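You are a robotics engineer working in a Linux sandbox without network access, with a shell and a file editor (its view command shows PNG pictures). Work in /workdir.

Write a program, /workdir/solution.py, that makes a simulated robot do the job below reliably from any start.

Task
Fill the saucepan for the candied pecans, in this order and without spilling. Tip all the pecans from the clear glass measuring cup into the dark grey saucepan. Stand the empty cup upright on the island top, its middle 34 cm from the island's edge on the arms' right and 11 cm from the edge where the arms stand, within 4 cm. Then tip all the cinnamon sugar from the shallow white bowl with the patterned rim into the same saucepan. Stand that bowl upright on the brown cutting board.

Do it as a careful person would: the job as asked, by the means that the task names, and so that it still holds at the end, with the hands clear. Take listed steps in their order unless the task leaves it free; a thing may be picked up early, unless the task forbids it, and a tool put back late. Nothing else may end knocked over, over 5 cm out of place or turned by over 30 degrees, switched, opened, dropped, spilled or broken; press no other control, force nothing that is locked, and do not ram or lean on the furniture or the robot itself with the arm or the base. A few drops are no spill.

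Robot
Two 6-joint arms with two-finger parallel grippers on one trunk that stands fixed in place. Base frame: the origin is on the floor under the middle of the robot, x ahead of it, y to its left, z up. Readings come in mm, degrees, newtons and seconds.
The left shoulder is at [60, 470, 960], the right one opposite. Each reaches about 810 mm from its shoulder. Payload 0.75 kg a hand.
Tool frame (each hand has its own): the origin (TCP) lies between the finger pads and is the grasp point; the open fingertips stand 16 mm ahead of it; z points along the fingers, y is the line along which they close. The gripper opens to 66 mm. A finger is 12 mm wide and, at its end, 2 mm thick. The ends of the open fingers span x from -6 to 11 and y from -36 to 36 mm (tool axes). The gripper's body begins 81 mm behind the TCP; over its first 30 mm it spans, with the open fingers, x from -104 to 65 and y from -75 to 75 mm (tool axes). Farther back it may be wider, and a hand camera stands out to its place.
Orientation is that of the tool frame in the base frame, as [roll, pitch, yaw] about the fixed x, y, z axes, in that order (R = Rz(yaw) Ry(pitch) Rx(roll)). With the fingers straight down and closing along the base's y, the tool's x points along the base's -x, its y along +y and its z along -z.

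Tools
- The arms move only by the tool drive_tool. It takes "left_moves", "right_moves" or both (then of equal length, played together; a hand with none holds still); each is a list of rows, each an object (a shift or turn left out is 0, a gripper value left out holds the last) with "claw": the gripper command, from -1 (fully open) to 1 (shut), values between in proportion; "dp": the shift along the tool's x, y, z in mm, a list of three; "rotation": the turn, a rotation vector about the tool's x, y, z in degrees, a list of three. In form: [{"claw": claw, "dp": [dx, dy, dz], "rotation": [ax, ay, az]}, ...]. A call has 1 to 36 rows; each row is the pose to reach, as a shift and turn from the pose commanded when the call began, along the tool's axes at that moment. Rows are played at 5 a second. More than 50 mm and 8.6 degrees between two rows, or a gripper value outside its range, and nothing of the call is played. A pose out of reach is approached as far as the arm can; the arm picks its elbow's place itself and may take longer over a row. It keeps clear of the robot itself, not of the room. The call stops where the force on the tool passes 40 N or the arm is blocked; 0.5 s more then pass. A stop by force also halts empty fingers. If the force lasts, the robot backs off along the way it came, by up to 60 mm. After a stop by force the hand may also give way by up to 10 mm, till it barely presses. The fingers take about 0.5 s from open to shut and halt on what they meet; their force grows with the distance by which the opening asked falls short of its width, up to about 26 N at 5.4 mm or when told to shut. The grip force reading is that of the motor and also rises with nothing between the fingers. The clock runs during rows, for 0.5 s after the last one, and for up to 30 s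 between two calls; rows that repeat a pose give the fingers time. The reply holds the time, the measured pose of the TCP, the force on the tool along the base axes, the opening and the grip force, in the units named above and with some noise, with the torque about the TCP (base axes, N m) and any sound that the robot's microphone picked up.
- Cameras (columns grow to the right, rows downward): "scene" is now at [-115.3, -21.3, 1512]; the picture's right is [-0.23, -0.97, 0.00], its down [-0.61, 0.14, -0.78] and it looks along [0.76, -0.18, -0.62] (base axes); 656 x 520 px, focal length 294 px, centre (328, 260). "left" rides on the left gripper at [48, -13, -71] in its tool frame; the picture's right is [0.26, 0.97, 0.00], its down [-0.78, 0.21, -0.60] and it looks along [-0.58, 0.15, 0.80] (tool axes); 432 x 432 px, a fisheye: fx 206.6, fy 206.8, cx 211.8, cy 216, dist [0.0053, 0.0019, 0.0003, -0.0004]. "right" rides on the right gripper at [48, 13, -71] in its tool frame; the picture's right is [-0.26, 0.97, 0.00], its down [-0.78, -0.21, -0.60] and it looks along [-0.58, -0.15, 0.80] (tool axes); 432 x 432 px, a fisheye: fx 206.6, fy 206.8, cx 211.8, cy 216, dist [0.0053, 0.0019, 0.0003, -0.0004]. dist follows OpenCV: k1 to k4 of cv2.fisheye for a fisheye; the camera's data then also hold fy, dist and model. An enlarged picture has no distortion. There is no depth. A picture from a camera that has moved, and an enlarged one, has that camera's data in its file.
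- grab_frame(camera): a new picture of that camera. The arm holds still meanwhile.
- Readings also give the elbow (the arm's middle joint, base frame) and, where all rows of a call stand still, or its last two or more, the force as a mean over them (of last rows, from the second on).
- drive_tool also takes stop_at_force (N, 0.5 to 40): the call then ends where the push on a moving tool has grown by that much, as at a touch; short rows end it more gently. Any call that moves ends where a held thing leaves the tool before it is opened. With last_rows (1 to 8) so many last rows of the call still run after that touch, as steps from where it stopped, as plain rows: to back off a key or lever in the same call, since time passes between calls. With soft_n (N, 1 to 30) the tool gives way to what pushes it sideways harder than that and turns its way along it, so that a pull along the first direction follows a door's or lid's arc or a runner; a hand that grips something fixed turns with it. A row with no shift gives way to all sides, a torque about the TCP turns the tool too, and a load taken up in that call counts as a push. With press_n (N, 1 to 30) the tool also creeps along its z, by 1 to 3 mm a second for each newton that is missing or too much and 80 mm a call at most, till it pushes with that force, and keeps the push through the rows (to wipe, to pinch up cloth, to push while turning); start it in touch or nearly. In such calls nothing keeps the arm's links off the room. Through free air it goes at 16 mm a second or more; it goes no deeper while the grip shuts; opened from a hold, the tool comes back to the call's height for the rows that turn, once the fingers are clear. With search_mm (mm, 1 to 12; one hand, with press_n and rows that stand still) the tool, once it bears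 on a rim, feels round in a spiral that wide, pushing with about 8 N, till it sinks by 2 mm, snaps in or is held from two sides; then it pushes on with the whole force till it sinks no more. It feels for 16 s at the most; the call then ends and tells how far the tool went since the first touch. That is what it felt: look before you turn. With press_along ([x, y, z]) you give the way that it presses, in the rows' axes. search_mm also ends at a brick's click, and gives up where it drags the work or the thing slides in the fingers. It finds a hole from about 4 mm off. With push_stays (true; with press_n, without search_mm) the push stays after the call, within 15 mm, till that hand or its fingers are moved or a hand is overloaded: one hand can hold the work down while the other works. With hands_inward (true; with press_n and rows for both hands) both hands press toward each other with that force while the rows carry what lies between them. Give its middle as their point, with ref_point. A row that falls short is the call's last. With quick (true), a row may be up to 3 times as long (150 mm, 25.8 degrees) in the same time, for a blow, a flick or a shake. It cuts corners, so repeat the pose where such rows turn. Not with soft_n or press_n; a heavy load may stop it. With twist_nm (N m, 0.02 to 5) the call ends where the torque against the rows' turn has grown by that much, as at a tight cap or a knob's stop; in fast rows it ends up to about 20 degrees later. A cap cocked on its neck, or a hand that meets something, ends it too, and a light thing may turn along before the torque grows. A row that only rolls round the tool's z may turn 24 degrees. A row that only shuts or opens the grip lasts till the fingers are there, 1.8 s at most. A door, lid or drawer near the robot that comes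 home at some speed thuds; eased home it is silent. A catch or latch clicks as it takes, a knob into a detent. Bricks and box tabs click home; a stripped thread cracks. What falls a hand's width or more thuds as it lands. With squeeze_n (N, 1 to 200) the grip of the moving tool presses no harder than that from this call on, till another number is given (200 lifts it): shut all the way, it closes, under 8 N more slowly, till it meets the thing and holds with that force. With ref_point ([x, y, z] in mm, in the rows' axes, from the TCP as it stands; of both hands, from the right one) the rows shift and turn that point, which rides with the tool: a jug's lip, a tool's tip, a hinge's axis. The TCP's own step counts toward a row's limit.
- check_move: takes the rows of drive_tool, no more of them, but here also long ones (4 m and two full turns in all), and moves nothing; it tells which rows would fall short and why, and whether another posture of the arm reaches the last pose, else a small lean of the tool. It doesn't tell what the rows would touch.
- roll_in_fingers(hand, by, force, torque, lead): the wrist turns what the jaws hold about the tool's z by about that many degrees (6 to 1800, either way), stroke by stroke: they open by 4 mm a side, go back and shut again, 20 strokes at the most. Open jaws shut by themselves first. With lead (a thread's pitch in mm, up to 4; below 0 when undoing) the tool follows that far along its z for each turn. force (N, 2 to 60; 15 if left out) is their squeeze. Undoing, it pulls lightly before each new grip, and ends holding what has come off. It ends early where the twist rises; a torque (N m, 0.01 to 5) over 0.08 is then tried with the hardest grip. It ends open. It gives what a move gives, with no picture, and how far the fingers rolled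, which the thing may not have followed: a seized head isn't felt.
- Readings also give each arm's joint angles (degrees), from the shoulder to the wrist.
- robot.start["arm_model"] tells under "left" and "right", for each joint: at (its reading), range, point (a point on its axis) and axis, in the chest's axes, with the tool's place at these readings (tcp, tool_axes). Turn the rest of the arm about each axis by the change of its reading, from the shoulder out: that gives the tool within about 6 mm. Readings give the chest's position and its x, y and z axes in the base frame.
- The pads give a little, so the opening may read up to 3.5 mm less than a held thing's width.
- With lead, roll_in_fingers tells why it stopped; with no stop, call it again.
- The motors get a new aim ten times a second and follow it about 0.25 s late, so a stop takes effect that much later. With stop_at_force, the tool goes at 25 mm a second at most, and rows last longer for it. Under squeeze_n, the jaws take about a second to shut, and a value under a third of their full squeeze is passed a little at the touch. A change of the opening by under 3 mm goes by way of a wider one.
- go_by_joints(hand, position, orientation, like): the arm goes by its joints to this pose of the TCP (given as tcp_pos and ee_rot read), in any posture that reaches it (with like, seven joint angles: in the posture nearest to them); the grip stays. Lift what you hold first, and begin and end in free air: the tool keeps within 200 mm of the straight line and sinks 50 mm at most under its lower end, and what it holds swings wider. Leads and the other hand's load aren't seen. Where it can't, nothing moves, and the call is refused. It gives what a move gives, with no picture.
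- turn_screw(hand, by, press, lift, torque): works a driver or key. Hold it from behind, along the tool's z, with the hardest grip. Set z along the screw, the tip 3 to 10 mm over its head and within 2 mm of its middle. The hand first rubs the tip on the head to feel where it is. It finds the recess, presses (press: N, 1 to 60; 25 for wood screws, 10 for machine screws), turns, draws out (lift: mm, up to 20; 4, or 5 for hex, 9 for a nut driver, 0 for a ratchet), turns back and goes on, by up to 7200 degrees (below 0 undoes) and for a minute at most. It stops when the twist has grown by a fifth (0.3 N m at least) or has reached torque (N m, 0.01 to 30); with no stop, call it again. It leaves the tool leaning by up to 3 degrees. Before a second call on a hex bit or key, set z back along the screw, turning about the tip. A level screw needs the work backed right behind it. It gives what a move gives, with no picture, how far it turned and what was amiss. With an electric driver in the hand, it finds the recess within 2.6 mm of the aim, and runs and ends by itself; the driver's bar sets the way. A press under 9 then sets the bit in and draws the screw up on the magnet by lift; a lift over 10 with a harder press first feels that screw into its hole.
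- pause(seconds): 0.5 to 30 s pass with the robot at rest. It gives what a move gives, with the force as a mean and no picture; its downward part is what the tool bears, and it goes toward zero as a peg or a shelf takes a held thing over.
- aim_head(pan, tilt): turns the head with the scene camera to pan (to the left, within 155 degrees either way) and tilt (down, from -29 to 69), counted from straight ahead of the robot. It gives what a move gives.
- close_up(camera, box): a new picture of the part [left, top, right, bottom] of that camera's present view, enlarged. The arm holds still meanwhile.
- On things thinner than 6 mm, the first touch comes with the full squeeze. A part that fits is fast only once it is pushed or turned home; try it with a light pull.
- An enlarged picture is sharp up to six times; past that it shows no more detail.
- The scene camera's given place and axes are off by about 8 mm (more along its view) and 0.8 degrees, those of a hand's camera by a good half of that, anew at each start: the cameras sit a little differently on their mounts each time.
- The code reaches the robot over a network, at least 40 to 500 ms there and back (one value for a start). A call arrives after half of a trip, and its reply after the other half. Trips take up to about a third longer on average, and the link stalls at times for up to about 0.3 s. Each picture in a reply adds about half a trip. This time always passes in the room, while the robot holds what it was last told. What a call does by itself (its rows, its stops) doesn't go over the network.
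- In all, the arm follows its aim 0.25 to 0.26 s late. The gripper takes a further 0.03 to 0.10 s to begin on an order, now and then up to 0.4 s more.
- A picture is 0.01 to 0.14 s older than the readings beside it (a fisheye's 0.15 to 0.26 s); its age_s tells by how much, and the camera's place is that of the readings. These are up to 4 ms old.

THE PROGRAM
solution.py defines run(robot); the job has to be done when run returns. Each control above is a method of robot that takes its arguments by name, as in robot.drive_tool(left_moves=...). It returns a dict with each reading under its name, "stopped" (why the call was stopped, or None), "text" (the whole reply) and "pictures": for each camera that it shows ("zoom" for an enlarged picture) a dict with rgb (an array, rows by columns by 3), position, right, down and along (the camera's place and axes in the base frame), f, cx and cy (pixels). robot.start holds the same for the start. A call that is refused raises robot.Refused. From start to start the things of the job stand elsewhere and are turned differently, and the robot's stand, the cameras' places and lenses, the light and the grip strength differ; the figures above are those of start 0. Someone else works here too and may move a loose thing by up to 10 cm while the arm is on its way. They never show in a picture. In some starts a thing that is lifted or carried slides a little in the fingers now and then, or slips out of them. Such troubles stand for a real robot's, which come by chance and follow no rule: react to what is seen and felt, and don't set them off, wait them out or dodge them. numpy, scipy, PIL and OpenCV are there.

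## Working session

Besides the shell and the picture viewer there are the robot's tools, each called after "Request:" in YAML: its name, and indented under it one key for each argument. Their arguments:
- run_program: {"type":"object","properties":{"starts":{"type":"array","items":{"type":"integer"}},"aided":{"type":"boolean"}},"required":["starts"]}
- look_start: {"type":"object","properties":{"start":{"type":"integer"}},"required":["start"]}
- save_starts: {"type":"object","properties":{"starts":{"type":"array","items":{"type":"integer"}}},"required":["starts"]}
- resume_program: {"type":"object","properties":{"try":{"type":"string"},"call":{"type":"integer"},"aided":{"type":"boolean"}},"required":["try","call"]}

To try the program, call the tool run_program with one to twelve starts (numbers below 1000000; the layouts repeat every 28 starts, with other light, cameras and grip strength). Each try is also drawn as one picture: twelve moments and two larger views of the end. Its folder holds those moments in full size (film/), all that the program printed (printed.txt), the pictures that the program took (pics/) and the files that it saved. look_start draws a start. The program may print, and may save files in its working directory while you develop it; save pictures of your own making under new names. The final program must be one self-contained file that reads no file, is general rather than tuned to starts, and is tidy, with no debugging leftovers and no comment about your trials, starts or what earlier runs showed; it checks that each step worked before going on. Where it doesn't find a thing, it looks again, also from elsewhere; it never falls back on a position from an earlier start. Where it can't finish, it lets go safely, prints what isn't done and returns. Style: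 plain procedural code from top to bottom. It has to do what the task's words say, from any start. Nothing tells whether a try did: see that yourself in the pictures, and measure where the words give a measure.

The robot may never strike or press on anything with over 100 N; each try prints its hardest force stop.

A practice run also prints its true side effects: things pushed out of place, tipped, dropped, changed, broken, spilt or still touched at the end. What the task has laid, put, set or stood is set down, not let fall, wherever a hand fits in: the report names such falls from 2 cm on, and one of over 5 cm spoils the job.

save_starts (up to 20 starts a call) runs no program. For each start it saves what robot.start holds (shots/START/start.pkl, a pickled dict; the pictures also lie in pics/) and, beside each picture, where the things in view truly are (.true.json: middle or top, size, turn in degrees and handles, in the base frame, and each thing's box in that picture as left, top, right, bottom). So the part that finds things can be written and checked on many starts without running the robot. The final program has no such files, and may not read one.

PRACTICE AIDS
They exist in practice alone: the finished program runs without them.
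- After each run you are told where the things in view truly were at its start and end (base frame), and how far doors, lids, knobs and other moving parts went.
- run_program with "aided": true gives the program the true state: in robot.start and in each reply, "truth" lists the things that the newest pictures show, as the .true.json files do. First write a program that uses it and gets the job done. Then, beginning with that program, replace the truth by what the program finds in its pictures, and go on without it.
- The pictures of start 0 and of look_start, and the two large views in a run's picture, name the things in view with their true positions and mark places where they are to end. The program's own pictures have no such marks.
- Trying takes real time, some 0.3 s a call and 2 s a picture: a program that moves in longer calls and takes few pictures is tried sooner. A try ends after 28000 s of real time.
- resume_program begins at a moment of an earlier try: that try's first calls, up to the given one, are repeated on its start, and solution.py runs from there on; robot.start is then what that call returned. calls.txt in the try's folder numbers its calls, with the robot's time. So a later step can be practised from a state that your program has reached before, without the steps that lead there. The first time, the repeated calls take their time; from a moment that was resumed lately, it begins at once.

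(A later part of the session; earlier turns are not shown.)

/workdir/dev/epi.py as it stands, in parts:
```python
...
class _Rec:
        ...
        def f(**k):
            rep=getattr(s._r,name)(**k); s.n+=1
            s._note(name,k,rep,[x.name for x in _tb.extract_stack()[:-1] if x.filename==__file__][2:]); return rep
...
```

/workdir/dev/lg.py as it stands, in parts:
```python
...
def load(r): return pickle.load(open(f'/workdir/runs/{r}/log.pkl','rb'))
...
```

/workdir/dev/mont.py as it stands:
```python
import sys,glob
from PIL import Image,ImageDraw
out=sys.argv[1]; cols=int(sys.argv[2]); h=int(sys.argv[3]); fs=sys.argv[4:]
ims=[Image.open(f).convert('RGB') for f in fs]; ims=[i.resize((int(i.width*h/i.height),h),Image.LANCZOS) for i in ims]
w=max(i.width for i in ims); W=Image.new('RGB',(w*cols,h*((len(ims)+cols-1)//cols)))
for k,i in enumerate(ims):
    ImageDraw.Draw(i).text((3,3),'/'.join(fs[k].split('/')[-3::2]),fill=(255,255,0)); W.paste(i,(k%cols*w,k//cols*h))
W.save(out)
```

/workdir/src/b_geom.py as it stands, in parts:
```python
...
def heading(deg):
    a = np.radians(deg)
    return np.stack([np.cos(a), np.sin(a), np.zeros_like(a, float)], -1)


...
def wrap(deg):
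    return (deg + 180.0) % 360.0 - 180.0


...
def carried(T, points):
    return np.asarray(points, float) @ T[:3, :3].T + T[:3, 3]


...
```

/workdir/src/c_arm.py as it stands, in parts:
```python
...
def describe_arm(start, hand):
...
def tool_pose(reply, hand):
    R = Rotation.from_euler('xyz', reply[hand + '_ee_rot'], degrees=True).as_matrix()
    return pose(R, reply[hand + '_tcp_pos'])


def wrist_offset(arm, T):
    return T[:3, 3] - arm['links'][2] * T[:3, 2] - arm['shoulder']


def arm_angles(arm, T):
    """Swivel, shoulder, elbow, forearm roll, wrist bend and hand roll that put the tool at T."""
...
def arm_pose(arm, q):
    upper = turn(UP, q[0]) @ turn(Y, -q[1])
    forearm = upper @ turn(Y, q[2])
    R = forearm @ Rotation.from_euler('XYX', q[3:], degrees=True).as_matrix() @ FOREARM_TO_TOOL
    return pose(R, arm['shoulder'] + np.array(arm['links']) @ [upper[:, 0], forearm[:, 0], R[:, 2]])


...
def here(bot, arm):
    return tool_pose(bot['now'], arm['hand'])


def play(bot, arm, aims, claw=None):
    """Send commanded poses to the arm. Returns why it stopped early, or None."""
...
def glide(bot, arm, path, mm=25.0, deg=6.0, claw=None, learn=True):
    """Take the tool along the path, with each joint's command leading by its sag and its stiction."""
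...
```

View /workdir/runs/015_start20/film.png

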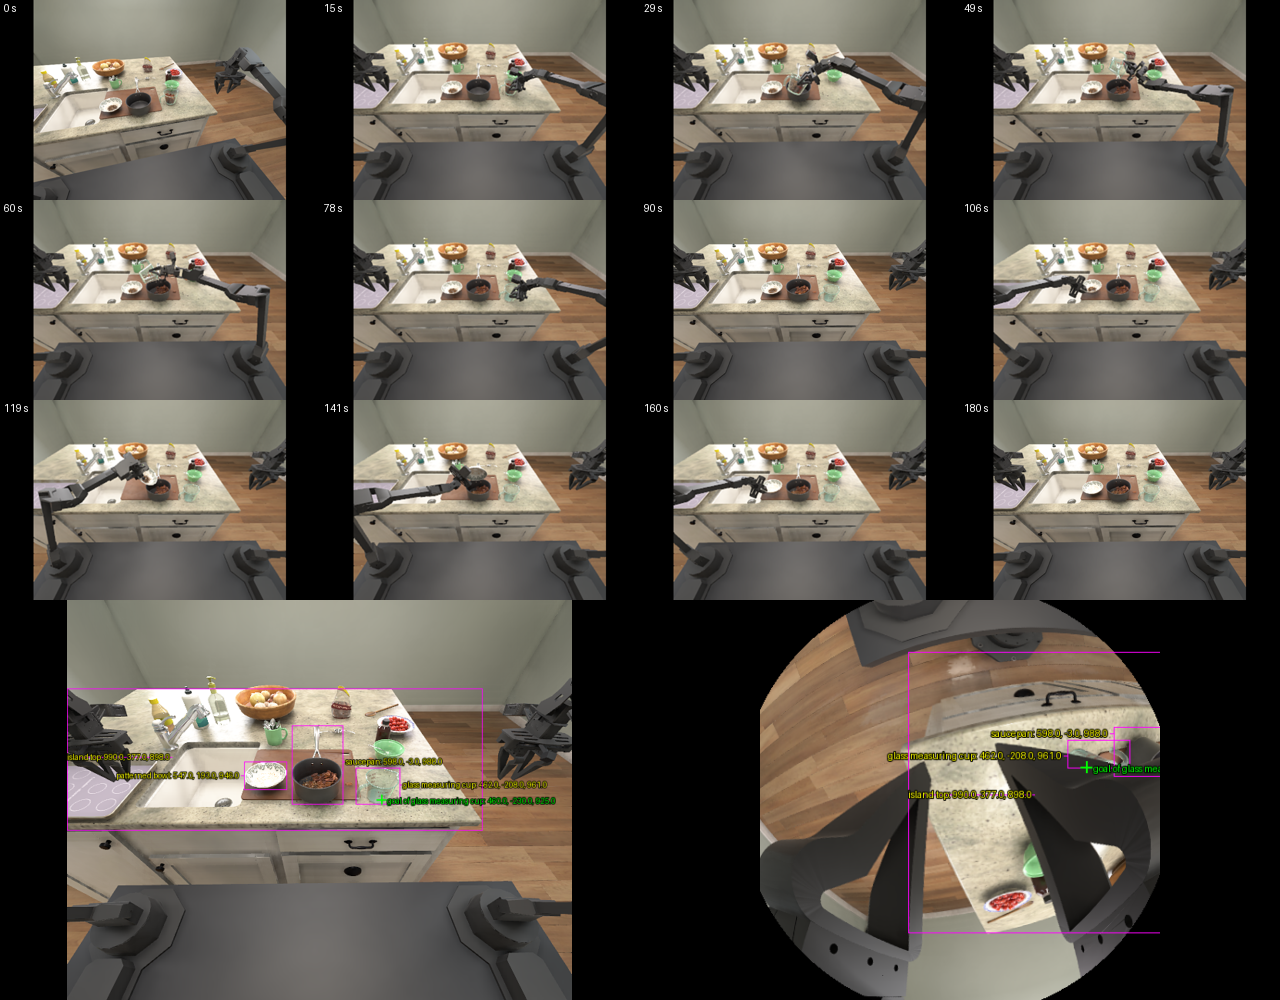

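```bash
cd /workdir; cat > dev/ds.py <<'EOF'
import sys,glob,os,pickle,json,numpy as np,cv2
sys.path.insert(0,'/workdir/dev')
def cam(p):
    c=json.load(open(p.replace('.png','.json')))
    for k in('position','right','down','along'): c[k]=np.array(c[k],float)
    c['rgb']=cv2.imread(p)[:,:,::-1].copy(); return c
def shots(run):
    """[(png, log entry, last full reading, truth by name)]"""
    L=pickle.load(open(f'/workdir/runs/{run}/log.pkl','rb'))
    P=[p for p in sorted(glob.glob(f'/workdir/runs/{run}/pics/*.png')) if not os.path.basename(p).startswith('000')]
    out=[]; S={}; now=None; i=0
    for d in L:
        for t in d.get('truth') or []:
            if 'centre' in t: S[t['name']]=t
        if 'left_tcp_pos' in d: now=d
        if d['call'] in('grab_frame','close_up') and i<len(P):
            out.append((P[i],d,now,dict(S))); i+=1
    return out
def pick(run,*words,cam=None):
    return [s for s in shots(run) if all(w in s[1]['stack'] for w in words) and (cam is None or s[0].endswith(cam+'.png'))]
if __name__=='__main__':
    print(' '.join(s[0] for s in pick(sys.argv[1],*sys.argv[3:],cam=sys.argv[2] if sys.argv[2]!='-' else None)))
EOF
python3 dev/mont.py dev/m.png 3 420 $(python3 dev/ds.py 015_start20 - snapshot) $(python3 dev/ds.py 015_start20 zoom check_placed); ls runs/015_start20/film
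```

```text
00_0s.png
01_15s.png
02_29s.png
03_49s.png
04_60s.png
05_78s.png
06_90s.png
07_106s.png
08_119s.png
09_141s.png
10_160s.png
11_180s.png
```

View /workdir/dev/m.png

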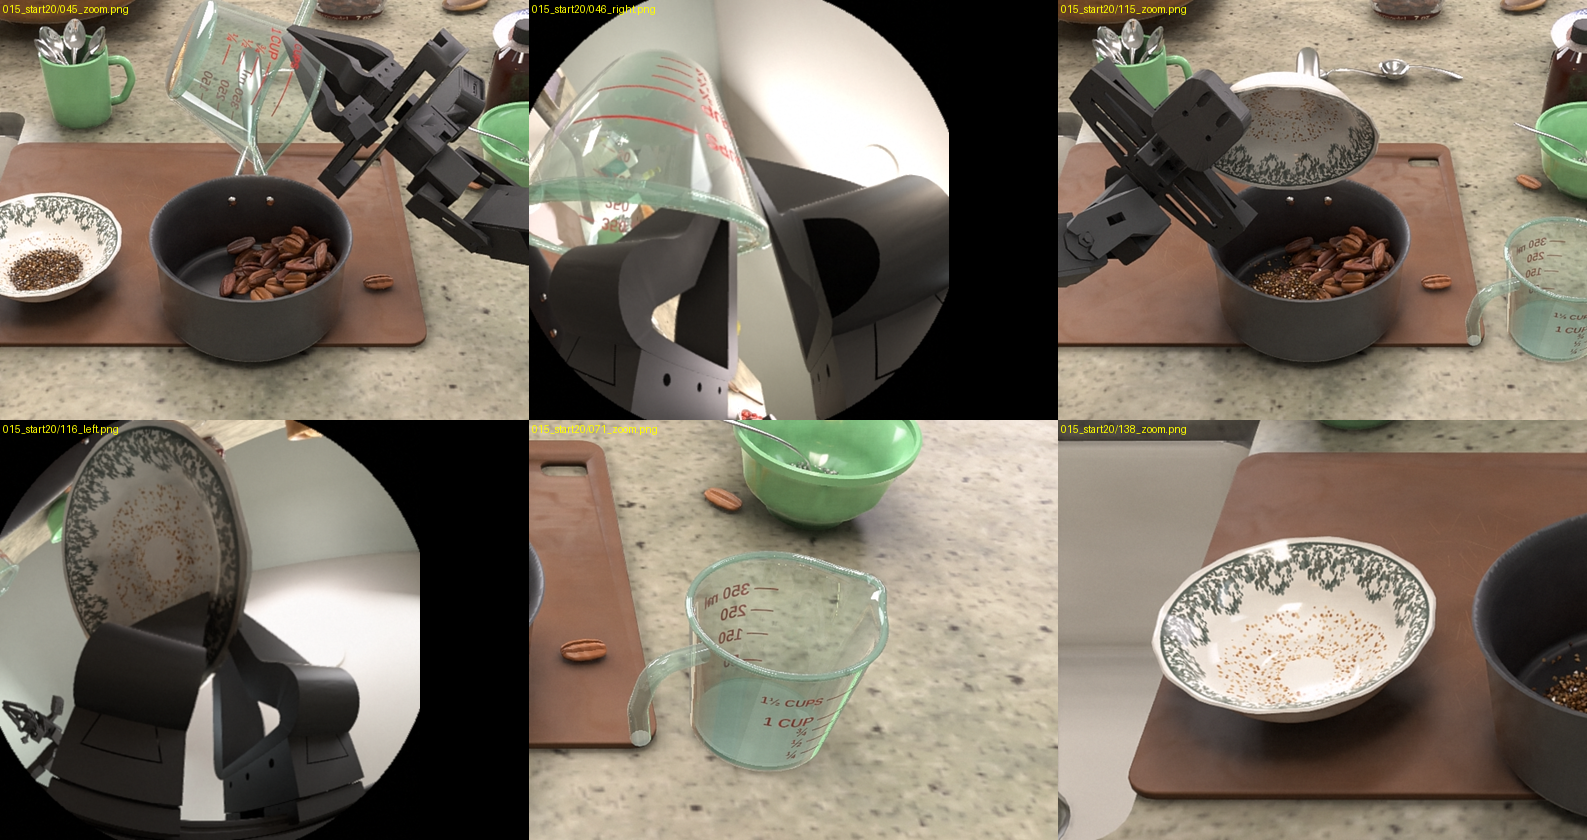

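```bash
cd /workdir; python3 dev/mont.py dev/m.png 5 260 $(for r in 015_start1[3-9] 015_start2[0-3] 014_start[1-9]; do for d in runs/$r; do python3 dev/ds.py $(basename $d) zoom snapshot | cut -d' ' -f1; done; done); cat > /tmp/f.py <<'EOF'
import sys,glob,os; sys.path.insert(0,'/workdir/dev')
from lg import *
S=pickle.load(open('/workdir/shots/0/start.pkl','rb'))
for r in ('015_start10','015_start17','015_start20'):
    L=load(r); print(r); qp=None
    for i,d in enumerate(L[:-1]):
        if d['call']=='drive_tool' and 13<d['n']<42:
            h=d['arm']['hand']; arm=describe_arm(S,h); T=tool_pose(d,h); q=arm_angles(arm,T)
            nxt=[e for e in L[i+1:] if 'arm' in e][0]
            lag=wrap(arm_angles(arm,nxt['arm']['aim'])-q)
            print(d['n'],d['args'],'d%.0f'%np.linalg.norm(wrist_offset(arm,T)),'q',q[1:3].round(1),'way',d['arm']['way'][1:3].round(1),'lag',lag[1:3].round(1),'F',np.round(d[h+'_ft_force']),'STOP' if d['stopped'] else '')
EOF
python3 /tmp/f.py
```

```text
015_start10
14 {'right_moves': 3} d502 q [58.4 68. ] way [ 1. -1.] lag [ 3.2 -1.3] F [  1.  -0. -16.] 
16 {'right_moves': 4} d521 q [59.8 61.5] way [ 1. -1.] lag [ 3.4 -0.7] F [  0.   0. -15.] 
18 {'right_moves': 3} d533 q [60.1 56.9] way [ 0.8 -1. ] lag [ 3.  -1.4] F [ -2.   1. -16.] 
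20 {'right_moves': 3} d551 q [59.9 49. ] way [-1. -1.] lag [ 0.2 -1.4] F [-22. -14. -19.] 
23 {'right_moves': 17} d526 q [59.5 59.4] way [-1.   0.6] lag [ 0.6 -0. ] F [-4. -6. -2.] 
26 {'right_moves': 9} d557 q [40.4 46.5] way [-1. -1.] lag [ 1.1 -0.5] F [-18. -22.  -7.] 
29 {'right_moves': 6} d554 q [39.5 47.6] way [-1.  1.] lag [ 0.6 -0.2] F [4. 3. 1.] 
30 {'right_moves': 6} d556 q [37.3 46.9] way [-1. -1.] lag [ 0.6 -1.3] F [-21. -21.  -7.] 
31 {'right_moves': 6} d557 q [36.2 46.2] way [-1. -1.] lag [ 1.  -0.6] F [-10. -11.  -4.] 
32 {'right_moves': 6} d555 q [36.1 47.3] way [-0.5  1. ] lag [1.9 0. ] F [ 9. 10. -2.] 
33 {'right_moves': 7} d556 q [36.  46.7] way [-1. -1.] lag [ 1.2 -0.9] F [-19. -21.  -7.] 
34 {'right_moves': 5} d556 q [36.  46.9] way [-1.   0.1] lag [ 1.1 -0.3] F [-6. -5. -1.] 
35 {'right_moves': 5} d556 q [35.9 46.9] way [-1.   0.1] lag [ 0.9 -0.3] F [-2. -2. -1.] 
36 {'right_moves': 8} d555 q [35.8 47.1] way [-1.  -0.1] lag [ 0.9 -0.7] F [-14. -15.  -3.] 
40 {'right_moves': 9} d558 q [35.9 46. ] way [ 1. -1.] lag [ 4.9 -0.3] F [ 11.  11. -13.] 
41 {'right_moves': 10} d556 q [35.9 46.6] way [1.  0.9] lag [0. 0.] F [-8. -9. -2.] STOP
015_start17
14 {'right_moves': 3} d467 q [66.3 79.1] way [ 1. -1.] lag [ 3.2 -0.5] F [  1.   1. -15.] 
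16 {'right_moves': 4} d482 q [68.4 74.5] way [ 1. -1.] lag [ 3. -1.] F [  1.   1. -15.] 
18 {'right_moves': 3} d501 q [68.5 68.4] way [ 0.8 -1. ] lag [ 2.8 -0.9] F [ -0.   1. -15.] 
20 {'right_moves': 3} d519 q [68.5 62.2] way [-0.9 -1. ] lag [ 0.8 -0.8] F [-14.  -9. -16.] 
23 {'right_moves': 16} d525 q [60.2 60. ] way [-1. -1.] lag [ 0.4 -0.9] F [-12. -16. -12.] 
26 {'right_moves': 9} d556 q [40.4 46.9] way [-1. -1.] lag [ 0.9 -1.1] F [-16. -21.  -7.] 
29 {'right_moves': 6} d557 q [38.9 46.4] way [-1. -1.] lag [ 0.9 -0.7] F [ -9. -13.  -4.] 
30 {'right_moves': 6} d549 q [38.9 50.3] way [0.5 1. ] lag [3.2 0.5] F [14. 18. -3.] 
31 {'right_moves': 6} d541 q [38.9 53.4] way [1. 1.] lag [5.  0.4] F [ 23.  28. -11.] 
32 {'right_moves': 6} d540 q [38.9 54.1] way [1. 1.] lag [0. 0.] F [-7. -9. -4.] STOP
33 {'right_moves': 9} d538 q [39.  54.9] way [1. 1.] lag [0. 0.] F [ 4.  3. -0.] STOP
34 {'right_moves': 9} d540 q [39. 54.] way [1. 1.] lag [0. 0.] F [-3. -3. -2.] STOP
35 {'right_moves': 8} d539 q [39.1 54.2] way [1. 1.] lag [0. 0.] F [-1. -1. -2.] STOP
36 {'right_moves': 6} d537 q [39.  55.1] way [1. 1.] lag [0. 0.] F [ 3.  4. -0.] STOP
37 {'right_moves': 9} d556 q [39.1 46.8] way [ 1. -1.] lag [ 5.7 -0.7] F [ 17.  21. -20.] 
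38 {'right_moves': 28} d557 q [39.1 46.5] way [ 0.8 -1. ] lag [0. 0.] F [-1. -3. -1.] STOP
39 {'right_moves': 36} d553 q [39.1 48.1] way [ 0.8 -1. ] lag [0. 0.] F [ 3.  2. -2.] STOP
40 {'right_moves': 36} d555 q [39.1 47.5] way [ 0.8 -1. ] lag [0. 0.] F [ 1.  0. -1.] STOP
41 {'right_moves': 36} d553 q [39.2 48.3] way [ 0.8 -1. ] lag [0. 0.] F [3. 4. 0.] STOP
015_start20
14 {'right_moves': 3} d461 q [67.6 80.9] way [ 1. -1.] lag [ 2.8 -1. ] F [  0.   1. -16.] 
16 {'right_moves': 4} d477 q [69.5 76. ] way [ 1. -1.] lag [ 2.9 -1. ] F [  1.   0. -16.] 
18 {'right_moves': 3} d495 q [70.  70.3] way [ 1. -1.] lag [ 2.9 -0.8] F [  1.  -0. -15.] 
20 {'right_moves': 3} d512 q [70.  64.6] way [-0.6 -1. ] lag [ 1.1 -1.2] F [-12.  -4. -16.] 
23 {'right_moves': 18} d527 q [61.8 59.3] way [-1. -1.] lag [ 0.7 -0.6] F [-16. -16. -13.] 
26 {'right_moves': 9} d536 q [48.7 55.6] way [-1. -1.] lag [ 0.7 -1. ] F [-18. -17.  -9.] 
29 {'right_moves': 6} d525 q [49.2 59.8] way [1. 1.] lag [3.8 0.3] F [22. 20. -5.] 
30 {'right_moves': 6} d513 q [50.2 64.1] way [1. 1.] lag [3.7 0.3] F [21. 19. -7.] 
31 {'right_moves': 6} d506 q [50.6 66.9] way [1. 1.] lag [3.7 0.3] F [19. 18. -6.] 
32 {'right_moves': 6} d496 q [51.  70.1] way [1. 1.] lag [3.7 0.1] F [20. 20. -7.] 
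33 {'right_moves': 6} d489 q [51.5 72.4] way [1. 1.] lag [3.5 0.1] F [20. 18. -7.] 
34 {'right_moves': 5} d481 q [51.5 74.8] way [-1.  1.] lag [0.6 0.3] F [2. 3. 2.] 
35 {'right_moves': 5} d479 q [51.4 75.5] way [-0.1  1. ] lag [1.9 0.2] F [10.  9. -2.] 
36 {'right_moves': 8} d479 q [51.6 75.5] way [1. 1.] lag [3.3 0.1] F [18. 16. -8.] 
40 {'right_moves': 9} d500 q [51.7 68.9] way [-1. -1.] lag [ 0.6 -0.8] F [-16. -15.  -7.] 
41 {'right_moves': 9} d527 q [50. 59.] way [-1. -1.] lag [ 0.6 -0.9] F [-18. -16.  -6.] 
```

View /workdir/dev/m.png

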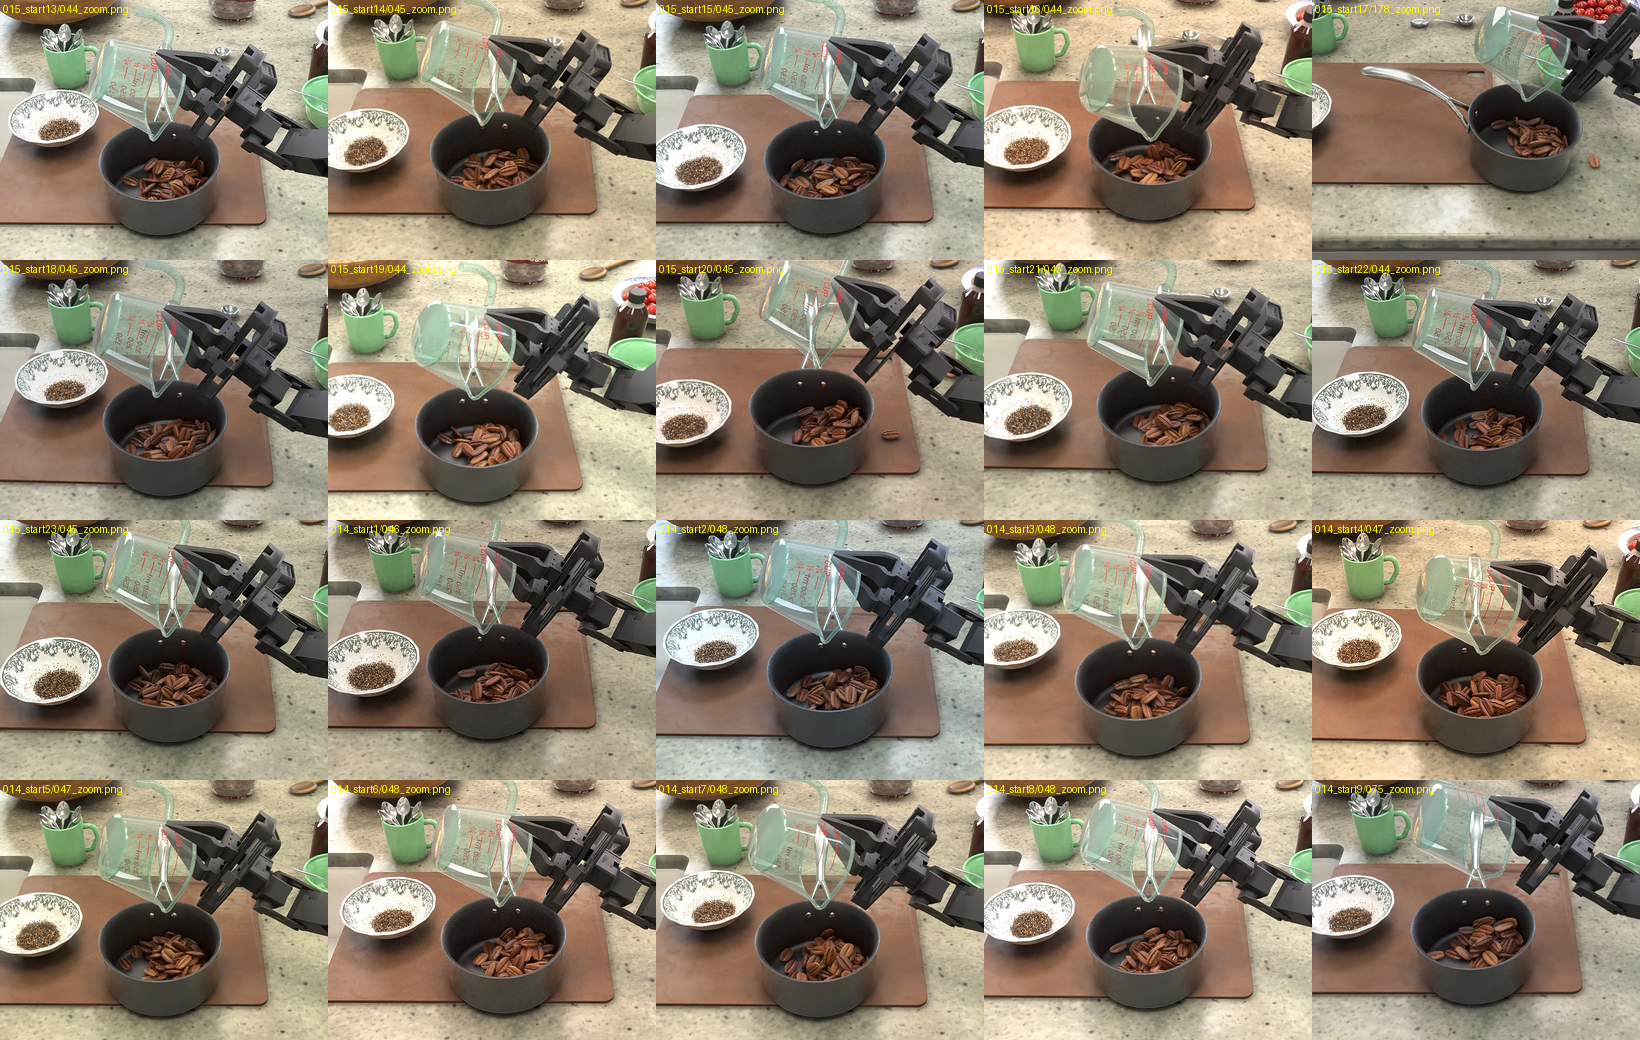

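```bash
cd /workdir; cat > /tmp/f.py <<'EOF'
import sys,glob,os; sys.path.insert(0,'/workdir/dev')
from lg import *
S=pickle.load(open('/workdir/shots/0/start.pkl','rb'))
def rows(r):
    L=load(r); qp={}
    for i,d in enumerate(L[:-1]):
        if d['call']=='drive_tool':
            h=d['arm']['hand']; arm=describe_arm(S,h); T=tool_pose(d,h); q=arm_angles(arm,T)
            nxt=[e for e in L[i+1:] if 'arm' in e]
            if not nxt: break
            lag=wrap(arm_angles(arm,nxt[0]['arm']['aim'])-q); ax=heading(q[0]+90)
            F=np.array(d[h+'_ft_force']); M=np.array(d[h+'_ft_torque'])
            ts=(np.cross((T[:3,3]-arm['shoulder'])/1000,F)+M)@ax; te=(np.cross((T[:3,3]-d[h+'_elbow'])/1000,F)+M)@ax
            dq=q-qp.get(h,q); qp[h]=q
            yield d,h,q,dq,lag,ts,te,np.linalg.norm((T[:3,3]-arm['shoulder'])[:2])
if __name__=='__main__':
  for r in ('015_start10','015_start17'):
    print(r)
    for d,h,q,dq,lag,ts,te,lev in rows(r):
        if 13<d['n']<40 or (r[-2:]=='17' and 48<d['n']<56): print(d['n'],'q',q[1:3].round(1),'J',d[h+'_joint angles'],'lag',lag[1:3].round(1),'tau %.1f %.1f'%(ts,te),'lev %d'%lev,'STOP' if d['stopped'] else '')
  R=[]
  for p in sorted(glob.glob('/workdir/runs/01[45]_*')):
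    for d,h,q,dq,lag,ts,te,lev in rows(os.path.basename(p)):
        if d['stopped'] or h!='right' or 'set_down' in d['stack']: continue
        if abs(d['arm']['way'][1])==1 and dq[1]*d['arm']['way'][1]>0.4: R.append((d['arm']['hold'] is not None,d['arm']['way'][1],lev,lag[1],ts))
  R=np.array(R,float)
  for held in (0,1):
    for w in (1,-1):
      for a in range(200,800,50):
        m=(R[:,0]==held)&(R[:,1]==w)&(R[:,2]>=a)&(R[:,2]<a+50)
        if m.sum()>1: print(held,w,a,m.sum(),np.percentile(R[m,3],[0,50,100]).round(1),np.percentile(R[m,4],[0,50,100]).round(1))
EOF
cp /tmp/f.py dev/tau.py; python3 /tmp/f.py; python3 -c "
import pickle;print(pickle.load(open('/workdir/shots/0/start.pkl','rb'))['arm_model']['right']['range'])"
```

```text
015_start10
14 q [58.4 68. ] J [31.5, 20.4, 0.0, 79.2, 22.2, 55.4, -57.1] lag [ 3.2 -1.3] tau 8.4 5.7 lev 546 
16 q [59.8 61.5] J [31.8, 18.9, 0.0, 72.8, 20.7, 61.3, -54.4] lag [ 3.4 -0.7] tau 8.1 5.7 lev 548 
18 q [60.1 56.9] J [31.6, 18.7, 0.0, 68.1, 20.2, 65.6, -52.8] lag [ 3.  -1.4] tau 8.2 6.1 lev 547 
20 q [59.9 49. ] J [31.6, 18.9, 0.0, 60.2, 19.2, 72.1, -50.2] lag [ 0.2 -1.4] tau 5.8 9.9 lev 546 
23 q [59.5 59.4] J [48.7, 19.2, 0.0, 70.7, 54.3, 59.5, -63.7] lag [ 0.6 -0. ] tau 0.4 2.0 lev 574 
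26 q [40.4 46.5] J [47.2, 38.4, 0.0, 57.7, 92.6, 44.6, -78.8] lag [ 1.1 -0.5] tau 0.7 4.7 lev 687 
29 q [39.5 47.6] J [47.2, 39.3, 0.0, 58.7, 104.1, 44.0, -79.1] lag [ 0.6 -0.2] tau 0.5 -0.3 lev 693 
30 q [37.3 46.9] J [46.7, 41.6, 0.0, 58.0, 113.3, 44.2, -76.1] lag [ 0.6 -1.3] tau -0.0 3.8 lev 701 
31 q [36.2 46.2] J [46.4, 42.7, 0.0, 57.3, 121.5, 43.3, -71.5] lag [ 1.  -0.6] tau 0.2 1.9 lev 707 
32 q [36.1 47.3] J [46.3, 42.7, 0.0, 58.5, 129.2, 42.2, -67.5] lag [1.9 0. ] tau 3.5 0.7 lev 711 
33 q [36.  46.7] J [45.9, 42.8, 0.0, 58.0, 135.9, 42.0, -61.3] lag [ 1.2 -0.9] tau -0.7 2.7 lev 712 
34 q [36.  46.9] J [45.8, 42.8, 0.0, 58.1, 145.9, 44.8, -63.9] lag [ 1.1 -0.3] tau -0.1 0.9 lev 707 
35 q [35.9 46.9] J [45.7, 42.8, 0.0, 58.2, 155.1, 49.6, -65.2] lag [ 0.9 -0.3] tau 0.4 0.7 lev 698 
36 q [35.8 47.1] J [45.8, 42.9, 0.0, 58.3, 153.5, 49.5, -64.0] lag [ 0.9 -0.7] tau -1.9 0.9 lev 699 
015_start17
14 q [66.3 79.1] J [34.4, 12.5, 0.0, 90.4, 22.8, 52.1, -58.4] lag [ 3.2 -0.5] tau 7.5 5.3 lev 506 
16 q [68.4 74.5] J [34.5, 10.4, 0.0, 85.7, 22.0, 57.1, -56.8] lag [ 3. -1.] tau 7.6 5.4 lev 506 
18 q [68.5 68.4] J [34.5, 10.3, 0.0, 79.7, 20.8, 62.8, -54.0] lag [ 2.8 -0.9] tau 7.3 5.6 lev 507 
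20 q [68.5 62.2] J [34.4, 10.3, 0.0, 73.4, 19.8, 68.3, -51.9] lag [ 0.8 -0.8] tau 5.3 8.2 lev 507 
23 q [60.2 60. ] J [52.0, 18.6, 0.0, 71.2, 54.1, 58.8, -63.7] lag [ 0.4 -0.9] tau 3.6 7.2 lev 572 
26 q [40.4 46.9] J [49.9, 38.4, 0.0, 58.2, 93.3, 45.3, -80.0] lag [ 0.9 -1.1] tau 0.7 4.3 lev 686 
29 q [38.9 46.4] J [50.2, 39.9, 0.0, 57.6, 104.0, 44.1, -78.3] lag [ 0.9 -0.7] tau 0.2 2.3 lev 695 
30 q [38.9 50.3] J [49.7, 39.9, 0.0, 61.4, 114.1, 45.3, -77.5] lag [3.2 0.5] tau 6.3 1.1 lev 693 
31 q [38.9 53.4] J [49.5, 39.8, 0.0, 64.6, 124.0, 45.4, -75.6] lag [5.  0.4] tau 13.3 3.8 lev 694 
32 q [38.9 54.1] J [49.4, 39.8, 0.0, 65.3, 124.5, 45.3, -75.4] lag [0. 0.] tau 0.9 2.2 lev 694 STOP
33 q [39.  54.9] J [49.3, 39.8, 0.0, 66.1, 126.8, 45.5, -75.8] lag [0. 0.] tau 1.0 -0.0 lev 693 STOP
34 q [39. 54.] J [49.3, 39.8, 0.0, 65.2, 126.8, 45.1, -74.2] lag [0. 0.] tau 0.6 0.9 lev 695 STOP
35 q [39.1 54.2] J [49.2, 39.8, 0.0, 65.3, 127.8, 45.3, -74.3] lag [0. 0.] tau 1.0 0.9 lev 694 STOP
36 q [39.  55.1] J [49.2, 39.8, 0.0, 66.3, 128.7, 45.2, -73.8] lag [0. 0.] tau 1.0 0.0 lev 694 STOP
37 q [39.1 46.8] J [50.1, 39.6, 0.0, 57.9, 103.4, 44.3, -77.7] lag [ 5.7 -0.7] tau 18.1 8.2 lev 694 
38 q [39.1 46.5] J [50.3, 39.6, 0.0, 57.8, 99.2, 44.9, -77.6] lag [0. 0.] tau 0.4 0.7 lev 692 STOP
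39 q [39.1 48.1] J [50.1, 39.6, 0.0, 59.3, 101.6, 44.4, -78.2] lag [0. 0.] tau 2.0 0.8 lev 692 STOP
49 q [69.8 71.5] J [38.9, 9.1, 0.0, 82.6, 21.4, 57.9, -50.8] lag [ 2.2 -0.5] tau 3.2 -2.8 lev 511 
50 q [70.6 72.7] J [33.8, 8.2, 0.0, 84.0, 24.1, 59.5, -56.4] lag [2.8 0.2] tau 3.4 -3.3 lev 502 
51 q [67.6 80.1] J [34.5, 11.1, 0.0, 91.4, 24.0, 50.3, -60.4] lag [0.1 0.1] tau -0.5 0.2 lev 507 
52 q [66.9 80.2] J [34.6, 11.9, 0.0, 91.4, 23.8, 51.1, -59.8] lag [ 0.2 -0.8] tau 4.1 7.9 lev 505 
53 q [66.8 80.5] J [34.6, 11.9, 0.0, 91.8, 24.0, 50.2, -60.2] lag [-0.1 -0.1] tau -0.1 -0.7 lev 506 
54 q [66.1 81.3] J [34.6, 12.6, 0.0, 92.5, 24.5, 48.9, -61.1] lag [0.2 0.2] tau -0.7 -1.1 lev 508 
55 q [65.9 82.4] J [34.6, 12.9, 0.0, 93.6, 25.2, 47.5, -62.0] lag [0.1 0.1] tau -2.3 -2.8 lev 508 
0 1 200 3 [-0.1  0.3  0.4] [-0.2  1.8  2. ]
0 1 400 2 [1.5 1.5 1.6] [0.1 0.2 0.3]
0 1 450 14 [1.6 1.8 2.1] [-0.5  0.1  0.7]
0 1 500 5 [1.  2.4 2.5] [-0.7 -0.5 -0.3]
0 -1 400 9 [-1.  -0.6 -0.3] [-3.  -2.4  1.5]
0 -1 450 38 [-0.7 -0.3 -0. ] [-3.4 -2.8  1.8]
0 -1 500 12 [-2.1 -0.3  0.1] [-4.  -2.9  1.7]
1 1 400 16 [1.6 2.3 2.5] [1.6 6.3 6.8]
1 1 450 63 [1.7 2.7 3. ] [1.3 6.9 7.8]
1 1 500 23 [1.4 3.1 3.4] [1.4 4.1 8.1]
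1 1 550 6 [2.8 3.  3.3] [5.3 7.7 8.5]
1 1 600 18 [3.  3.7 4. ] [ 7.9  9.  10.7]
1 1 650 38 [3.2 3.7 4. ] [ 8.1  9.3 10.2]
1 -1 450 14 [-1.2  0.4  0.7] [0.3 4.3 4.7]
1 -1 500 16 [-0.7  0.5  1.1] [-0.6 -0.3  5.8]
1 -1 550 28 [-0.1  0.6  1.1] [-1.   1.8  4. ]
1 -1 600 24 [0.4 0.8 1.1] [-0.9  0.5  3.4]
1 -1 650 26 [0.1 0.7 1.1] [-0.3  0.8  1.8]
1 -1 700 6 [0.6 0.9 1. ] [-1.4 -0.2  0.2]
[[-175.0, 175.0], [-104.0, 70.0], [0.0, 0.0], [2.0, 178.0], [-175.0, 175.0], [-105.0, 126.0], [-175.0, 175.0]]
```

```bash
cd /workdir; cat > /tmp/f.py <<'EOF'
import sys,glob,os; sys.path.insert(0,'/workdir/dev')
from tau import *
R=[]
for p in sorted(glob.glob('/workdir/runs/01[45]_*')):
    r=os.path.basename(p)
    for d,h,q,dq,lag,ts,te,lev in rows(r):
        if d['stopped'] or 'set_down' in d['stack'] or d['arm']['hold'] is None: continue
        arm=describe_arm(S,h); T=tool_pose(d,h); e=heading(q[0]); f=lambda P:(np.array(P)-arm['shoulder'])@e
        t=[t for t in d['truth'] if t['name']==N[h]]
        if not t: continue
        x=np.array([f(d[h+'_elbow']),f(T[:3,3]-200*T[:3,2]),f(T[:3,3]-110*T[:3,2]),f(t[0]['centre'])])
        idx=x@[1,1,1,.5 if h=='right' else .3]
        if d['arm']['way'][1]==1: R.append((idx,r,d['n'],h,x.round(),q[1].round(1),dq[1].round(1),lag[1].round(1),round(ts,1),t[0]['tilt']))
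R.sort(key=lambda a:-a[0])
for a in R[:45]: print(round(a[0]),*a[1:])
EOF
python3 /tmp/f.py
```

```text
1780 015_start10 40 right [248. 543. 616. 745.] 35.9 0.0 4.9 12.6 93
1734 015_start17 37 right [237. 534. 600. 723.] 39.1 0.1 5.7 18.1 71
1734 015_start17 91 right [239. 532. 600. 724.] 38.6 0.0 3.8 11.8 80
1727 015_start17 31 right [238. 528. 598. 724.] 38.9 -0.0 5.0 13.3 88
1635 014_start9 54 right [216. 512. 565. 683.] 45.1 0.4 3.5 7.6 74
1629 014_start6 33 right [216. 512. 564. 674.] 45.1 0.3 4.2 9.5 74
1625 014_start11 32 right [216. 512. 564. 666.] 45.2 0.4 3.7 8.1 77
1624 014_start3 32 right [215. 511. 564. 669.] 45.3 -0.0 3.6 7.9 76
1621 014_start7 33 right [215. 511. 564. 663.] 45.2 0.1 3.8 8.2 74
1621 014_start1 31 right [214. 510. 563. 667.] 45.5 0.5 3.8 7.9 78
1620 014_start2 32 right [214. 511. 563. 664.] 45.5 0.6 3.9 8.1 73
1620 014_start9 55 right [212. 504. 561. 685.] 46.1 0.9 3.3 8.5 83
1620 014_start12 32 right [215. 511. 563. 661.] 45.4 0.0 3.7 7.9 73
1617 014_start5 32 right [213. 509. 562. 666.] 45.9 1.1 3.6 8.2 73
1616 014_start8 32 right [214. 510. 562. 661.] 45.7 1.2 3.8 9.0 79
1615 015_start22 29 right [205. 500. 566. 686.] 47.9 0.1 3.7 8.5 73
1614 015_start23 29 right [204. 500. 566. 688.] 48.1 0.5 3.8 8.1 72
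1613 014_start1 32 right [212. 505. 562. 670.] 46.1 0.6 4.0 9.1 87
1613 014_start9 56 right [210. 500. 561. 685.] 46.7 0.6 3.2 10.0 93
1613 015_start21 29 right [204. 499. 566. 688.] 48.2 1.2 3.9 8.8 70
1613 014_start11 33 right [212. 505. 562. 667.] 46.1 0.9 3.9 9.2 87
1613 014_start3 33 right [211. 505. 562. 670.] 46.2 0.9 3.8 8.6 86
1613 014_start7 34 right [212. 505. 562. 666.] 46.0 0.8 4.0 9.4 84
1612 015_start15 29 right [204. 499. 565. 687.] 48.3 0.9 3.6 8.4 71
1612 015_start13 29 right [204. 499. 566. 686.] 48.2 1.0 3.9 8.1 71
1611 014_start5 33 right [212. 504. 561. 668.] 46.2 0.3 3.7 8.9 83
1611 015_start14 29 right [203. 498. 565. 688.] 48.4 1.5 3.8 8.3 71
1610 014_start8 33 right [211. 504. 561. 666.] 46.4 0.7 3.7 8.2 88
1609 015_start18 29 right [203. 498. 565. 684.] 48.3 0.8 3.7 8.8 73
1609 014_start2 33 right [211. 504. 561. 667.] 46.4 0.9 3.8 8.4 83
1609 014_start6 34 right [210. 502. 560. 674.] 46.7 1.6 3.7 9.9 85
1608 014_start6 35 right [209. 500. 560. 677.] 46.8 0.1 3.7 8.3 93
1606 014_start12 33 right [211. 504. 561. 662.] 46.5 1.1 3.5 8.7 82
1605 014_start9 57 right [208. 494. 560. 687.] 47.1 0.4 3.2 9.2 103
1603 014_start3 34 right [209. 498. 560. 673.] 46.9 0.8 3.6 9.6 96
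1603 014_start2 34 right [209. 499. 560. 670.] 46.9 0.5 3.7 9.4 89
1603 015_start22 30 right [202. 494. 564. 687.] 48.7 0.8 4.0 8.6 81
1603 014_start8 34 right [209. 499. 560. 667.] 46.8 0.3 3.7 9.1 98
1602 014_start5 34 right [209. 498. 560. 671.] 46.9 0.7 3.6 8.9 93
1602 014_start12 34 right [210. 499. 560. 667.] 46.8 0.3 3.5 9.5 87
1602 014_start11 34 right [209. 498. 560. 671.] 47.1 1.0 3.6 9.3 93
1601 015_start15 30 right [202. 493. 563. 687.] 48.7 0.4 3.8 8.4 80
1601 015_start18 30 right [202. 493. 563. 687.] 48.8 0.5 3.8 8.7 78
1601 014_start7 35 right [209. 498. 560. 668.] 47.0 1.0 3.8 9.9 94
1601 014_start6 36 right [208. 493. 559. 681.] 47.1 0.3 3.8 10.0 97
```

```bash
cd /workdir
cat > /tmp/f.py <<'EOF'
import sys,glob,os; sys.path.insert(0,'/workdir/dev')
from tau import *
for p in sorted(glob.glob('/workdir/runs/01[45]_*')):
    r=os.path.basename(p); out={}
    for d,h,q,dq,lag,ts,te,lev in rows(r):
        if d['stopped'] or 'tip_out' not in d['stack']: continue
        t=[t for t in d['truth'] if t['name']==N[h]]
        if not t: continue
        V=tool_pose(d,h)@np.linalg.inv(d['arm']['hold']['grip']); tilt=np.degrees(np.arccos(V[2,2]))
        if 100<tilt<110 and h not in out:
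            c=carried(V,[18,0,-47] if h=='right' else [0,0,-24.5])
            out[h]='%s err %s dtilt %d'%(h,(t[0]['centre']-c).round(),t[0]['tilt']-tilt)
    print(r,*out.values())
EOF
python3 /tmp/f.py
cat > dev/exp9.py <<'EOF'
def run(robot):
    bot={'robot':robot,'now':robot.start}
    arm={'hand':'right','shoulder':np.array([60,-470,960.]),'links':[305.81,300.04,199.71],'aim':tool_pose(robot.start,'right'),'sag':np.array([0,1.8,-.3,1.2,0,0]),'way':np.zeros(6)}
    play(bot,arm,[arm['aim']])
    q=np.array([48,62,60,55,58,-62.]); glide(bot,arm,[arm_pose(arm,q)],mm=20,deg=5)
    for q1,q2 in ((50,56),(47,55),(45,54),(43,53),(41.5,52),(40,51),(38.5,50)):
        q=np.array([48,q1,q2,95,45,-78.]); arm['sag'][1]=2.2
        glide(bot,arm,[arm_pose(arm,q+[0,1.5,0,0,0,0]),arm_pose(arm,q)],mm=15,deg=4,learn=False)
        a=arm_angles(arm,here(bot,arm)); T=here(bot,arm); e=heading(a[0]); f=lambda P:(np.array(P)-arm['shoulder'])@e
        t=[t for t in bot['now']['truth'] if t['name']=='glass measuring cup'][0]
        idx=np.array([f(bot['now']['right_elbow']),f(T[:3,3]-200*T[:3,2]),f(T[:3,3]-110*T[:3,2]),f(t['centre'])])@[1,1,1,.5]
        s=''
        for lead in (4,5,6):
            st=play(bot,arm,[arm_pose(arm,a+[0,lead,-.6,1.2,0,0])]*4)
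            s+=' %.1f(%d)%s'%(arm_angles(arm,here(bot,arm))[1]-a[1],np.linalg.norm(bot['now']['right_ft_force']),'S' if st else '')
            if st: break
        print(a[1:3].round(1),round(idx),t['tilt'],s)
EOF
cat src/a_head.py src/b_geom.py src/c_arm.py dev/exp9.py > solution.py; sed -n 20,22p runs/015_start17/calls.txt
```

```text
014_start1 right err [ 7.  3. 10.] dtilt 3 left err [-2. -7.  1.] dtilt -4
014_start10 right err [-9.  4. -5.] dtilt -5
014_start11 right err [13. -7. 14.] dtilt 0 left err [6. 6. 5.] dtilt -1
014_start12 right err [-3.  3. -4.] dtilt -4 left err [ 0.  3. -4.] dtilt -1
014_start2 right err [ 7. -0.  7.] dtilt -4 left err [-5. -8.  2.] dtilt 4
014_start3 right err [6. 5. 7.] dtilt 3 left err [ 8. 14. -5.] dtilt -6
014_start4 right err [4. 1. 3.] dtilt -4 left err [10.  8.  2.] dtilt -4
014_start5 right err [10. -3.  8.] dtilt 0 left err [4. 2. 2.] dtilt -5
014_start6 right err [17.  1.  6.] dtilt -4 left err [ -7. -11.  11.] dtilt 8
014_start7 right err [ 8. -5. 13.] dtilt 2 left err [3. 5. 4.] dtilt 0
014_start8 right err [ 7. -3. 13.] dtilt 6 left err [ 3. -0. 13.] dtilt 6
014_start9 right err [ 27. -11.  17.] dtilt 1 left err [-4. -8. 11.] dtilt 4
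015_start10 right err [-6.  6. -3.] dtilt -4
015_start13 right err [ 3. -1.  1.] dtilt -3 left err [1. 0. 4.] dtilt 6
015_start14 right err [8. 1. 5.] dtilt 1 left err [11. 17. -1.] dtilt 0
015_start15 right err [13. -8.  7.] dtilt -4 left err [  9.  26. -11.] dtilt -5
015_start16 right err [-11.   9. -15.] dtilt -6 left err [ 7. 10.  3.] dtilt -2
015_start17 right err [ 8. -6.  5.] dtilt 0
015_start18 right err [ 4. -1.  7.] dtilt -2 left err [-1.  4. -3.] dtilt 0
015_start19 right err [ 5.  1. 10.] dtilt -2 left err [-13. -10.   1.] dtilt 3
015_start20 right err [ 23. -17.  12.] dtilt -1 left err [11. 19. -8.] dtilt 0
015_start21 right err [ 5. -0. -0.] dtilt -5 left err [-0.  1.  2.] dtilt 0
015_start22 right err [1. 2. 0.] dtilt 0 left err [ 4. 15. -7.] dtilt -3
015_start23 right err [11. -5.  9.] dtilt 2 left err [ 3. 12. -6.] dtilt 0
20 16.3 s drive_tool
21 16.3 s grab_frame
22 16.5 s close_up
```

Request:
resume_program:
  try: "015_start17"
  call: 20
  aided: true

```text
start 17: the program ran to its end; ended at 60 s after 29 calls; force stops 3, the hardest at 40 N; side effects: measuring cup tipped; measuring cup is still touched; measuring cup does not stay where it was left; picture: runs/016_start17/film.png
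truly, at the start (base frame, mm): glass measuring cup middle [484.0, -129.0, 961.0], turned -75.0 degrees; saucepan middle [548.0, 97.0, 988.0], turned 0.0 degrees; island top middle [940.0, 477.0, 898.0], turned 90.0 degrees; patterned bowl middle [536.0, 299.0, 946.0], turned -169.0 degrees
truly, at the end (base frame, mm): glass measuring cup middle [433.0, 156.0, 1072.0], turned -72.0 degrees; saucepan middle [548.0, 97.0, 988.0], turned 0.0 degrees; island top middle [940.0, 477.0, 898.0], turned 90.0 degrees; patterned bowl middle [536.0, 299.0, 946.0], turned -169.0 degrees; cutting board middle [572.0, 156.0, 918.0], turned 89.0 degrees; island top drawer middle [504.0, -70.0, 752.0], slid to 0.0 (shut 0.0, open 390.0); small green bowl middle [656.0, -213.0, 949.0], turned 90.0 degrees; tasting spoon middle [814.0, 298.0, 972.0], turned -112.0 degrees
truly, parts that move: island top drawer slides from 0 (shut) to 390 (open) mm: 0 at the start, 0 to 0 on the way, 0 at the end
[50.7 54.9] 1583 65  1.4(13) 2.1(12) 3.2(12)
[48.2 54.8] 1613 64  1.0(13) 2.0(14) 3.3(16)
[45.9 53.3] 1644 63  0.9(15) 2.2(13) 3.1(13)
[44.  52.7] 1666 63  0.0(20) 0.1(27) 0.1(1)S
[42.3 52.5] 1686 63  0.0(19) 0.2(37) 0.2(34)
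[40.3 50.1] 1710 62  0.0(29) 0.1(30) 0.1(1)S
[39.7 50. ] 1716 62  0.0(35) 0.1(1)S
```

Request:
resume_program:
  try: "015_start10"
  call: 20
  aided: true

```text
start 10: the program ran to its end; ended at 64 s after 28 calls; force stops 4, the hardest at 40 N; side effects: measuring cup tipped; measuring cup is still touched; picture: runs/017_start10/film.png
truly, at the start (base frame, mm): glass measuring cup middle [534.0, -129.0, 961.0], turned -75.0 degrees; saucepan middle [598.0, 97.0, 988.0], turned 0.0 degrees; island top middle [990.0, 477.0, 898.0], turned 90.0 degrees; patterned bowl middle [542.0, 282.0, 946.0], turned -179.0 degrees
truly, at the end (base frame, mm): glass measuring cup middle [419.0, 163.0, 1075.0], turned -53.0 degrees; saucepan middle [598.0, 97.0, 988.0], turned 0.0 degrees; island top middle [990.0, 477.0, 898.0], turned 90.0 degrees; patterned bowl middle [542.0, 282.0, 946.0], turned -179.0 degrees; cutting board middle [622.0, 156.0, 918.0], turned 89.0 degrees; island top drawer middle [554.0, -70.0, 752.0], slid to 0.0 (shut 0.0, open 390.0)
truly, parts that move: island top drawer slides from 0 (shut) to 390 (open) mm: 0 at the start, 0 to 0 on the way, 0 at the end
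[50.4 55.7] 1588 66  0.4(13) 1.2(14) 2.2(13)
[47.5 55.2] 1623 65  0.4(14) 0.7(17) 0.8(5)S
[46.1 55.2] 1640 65  0.1(24) 0.1(31) 0.1(37)
[44.4 54.7] 1659 64  0.0(24) 0.1(27) 0.2(36)
[42.5 53.1] 1681 64  0.1(20) 0.2(33) 0.3(3)S
[41.8 52.4] 1690 64  -0.1(0)S
[40.7 50.7] 1706 64  -0.1(17) -0.1(31) 0.0(0)S
```

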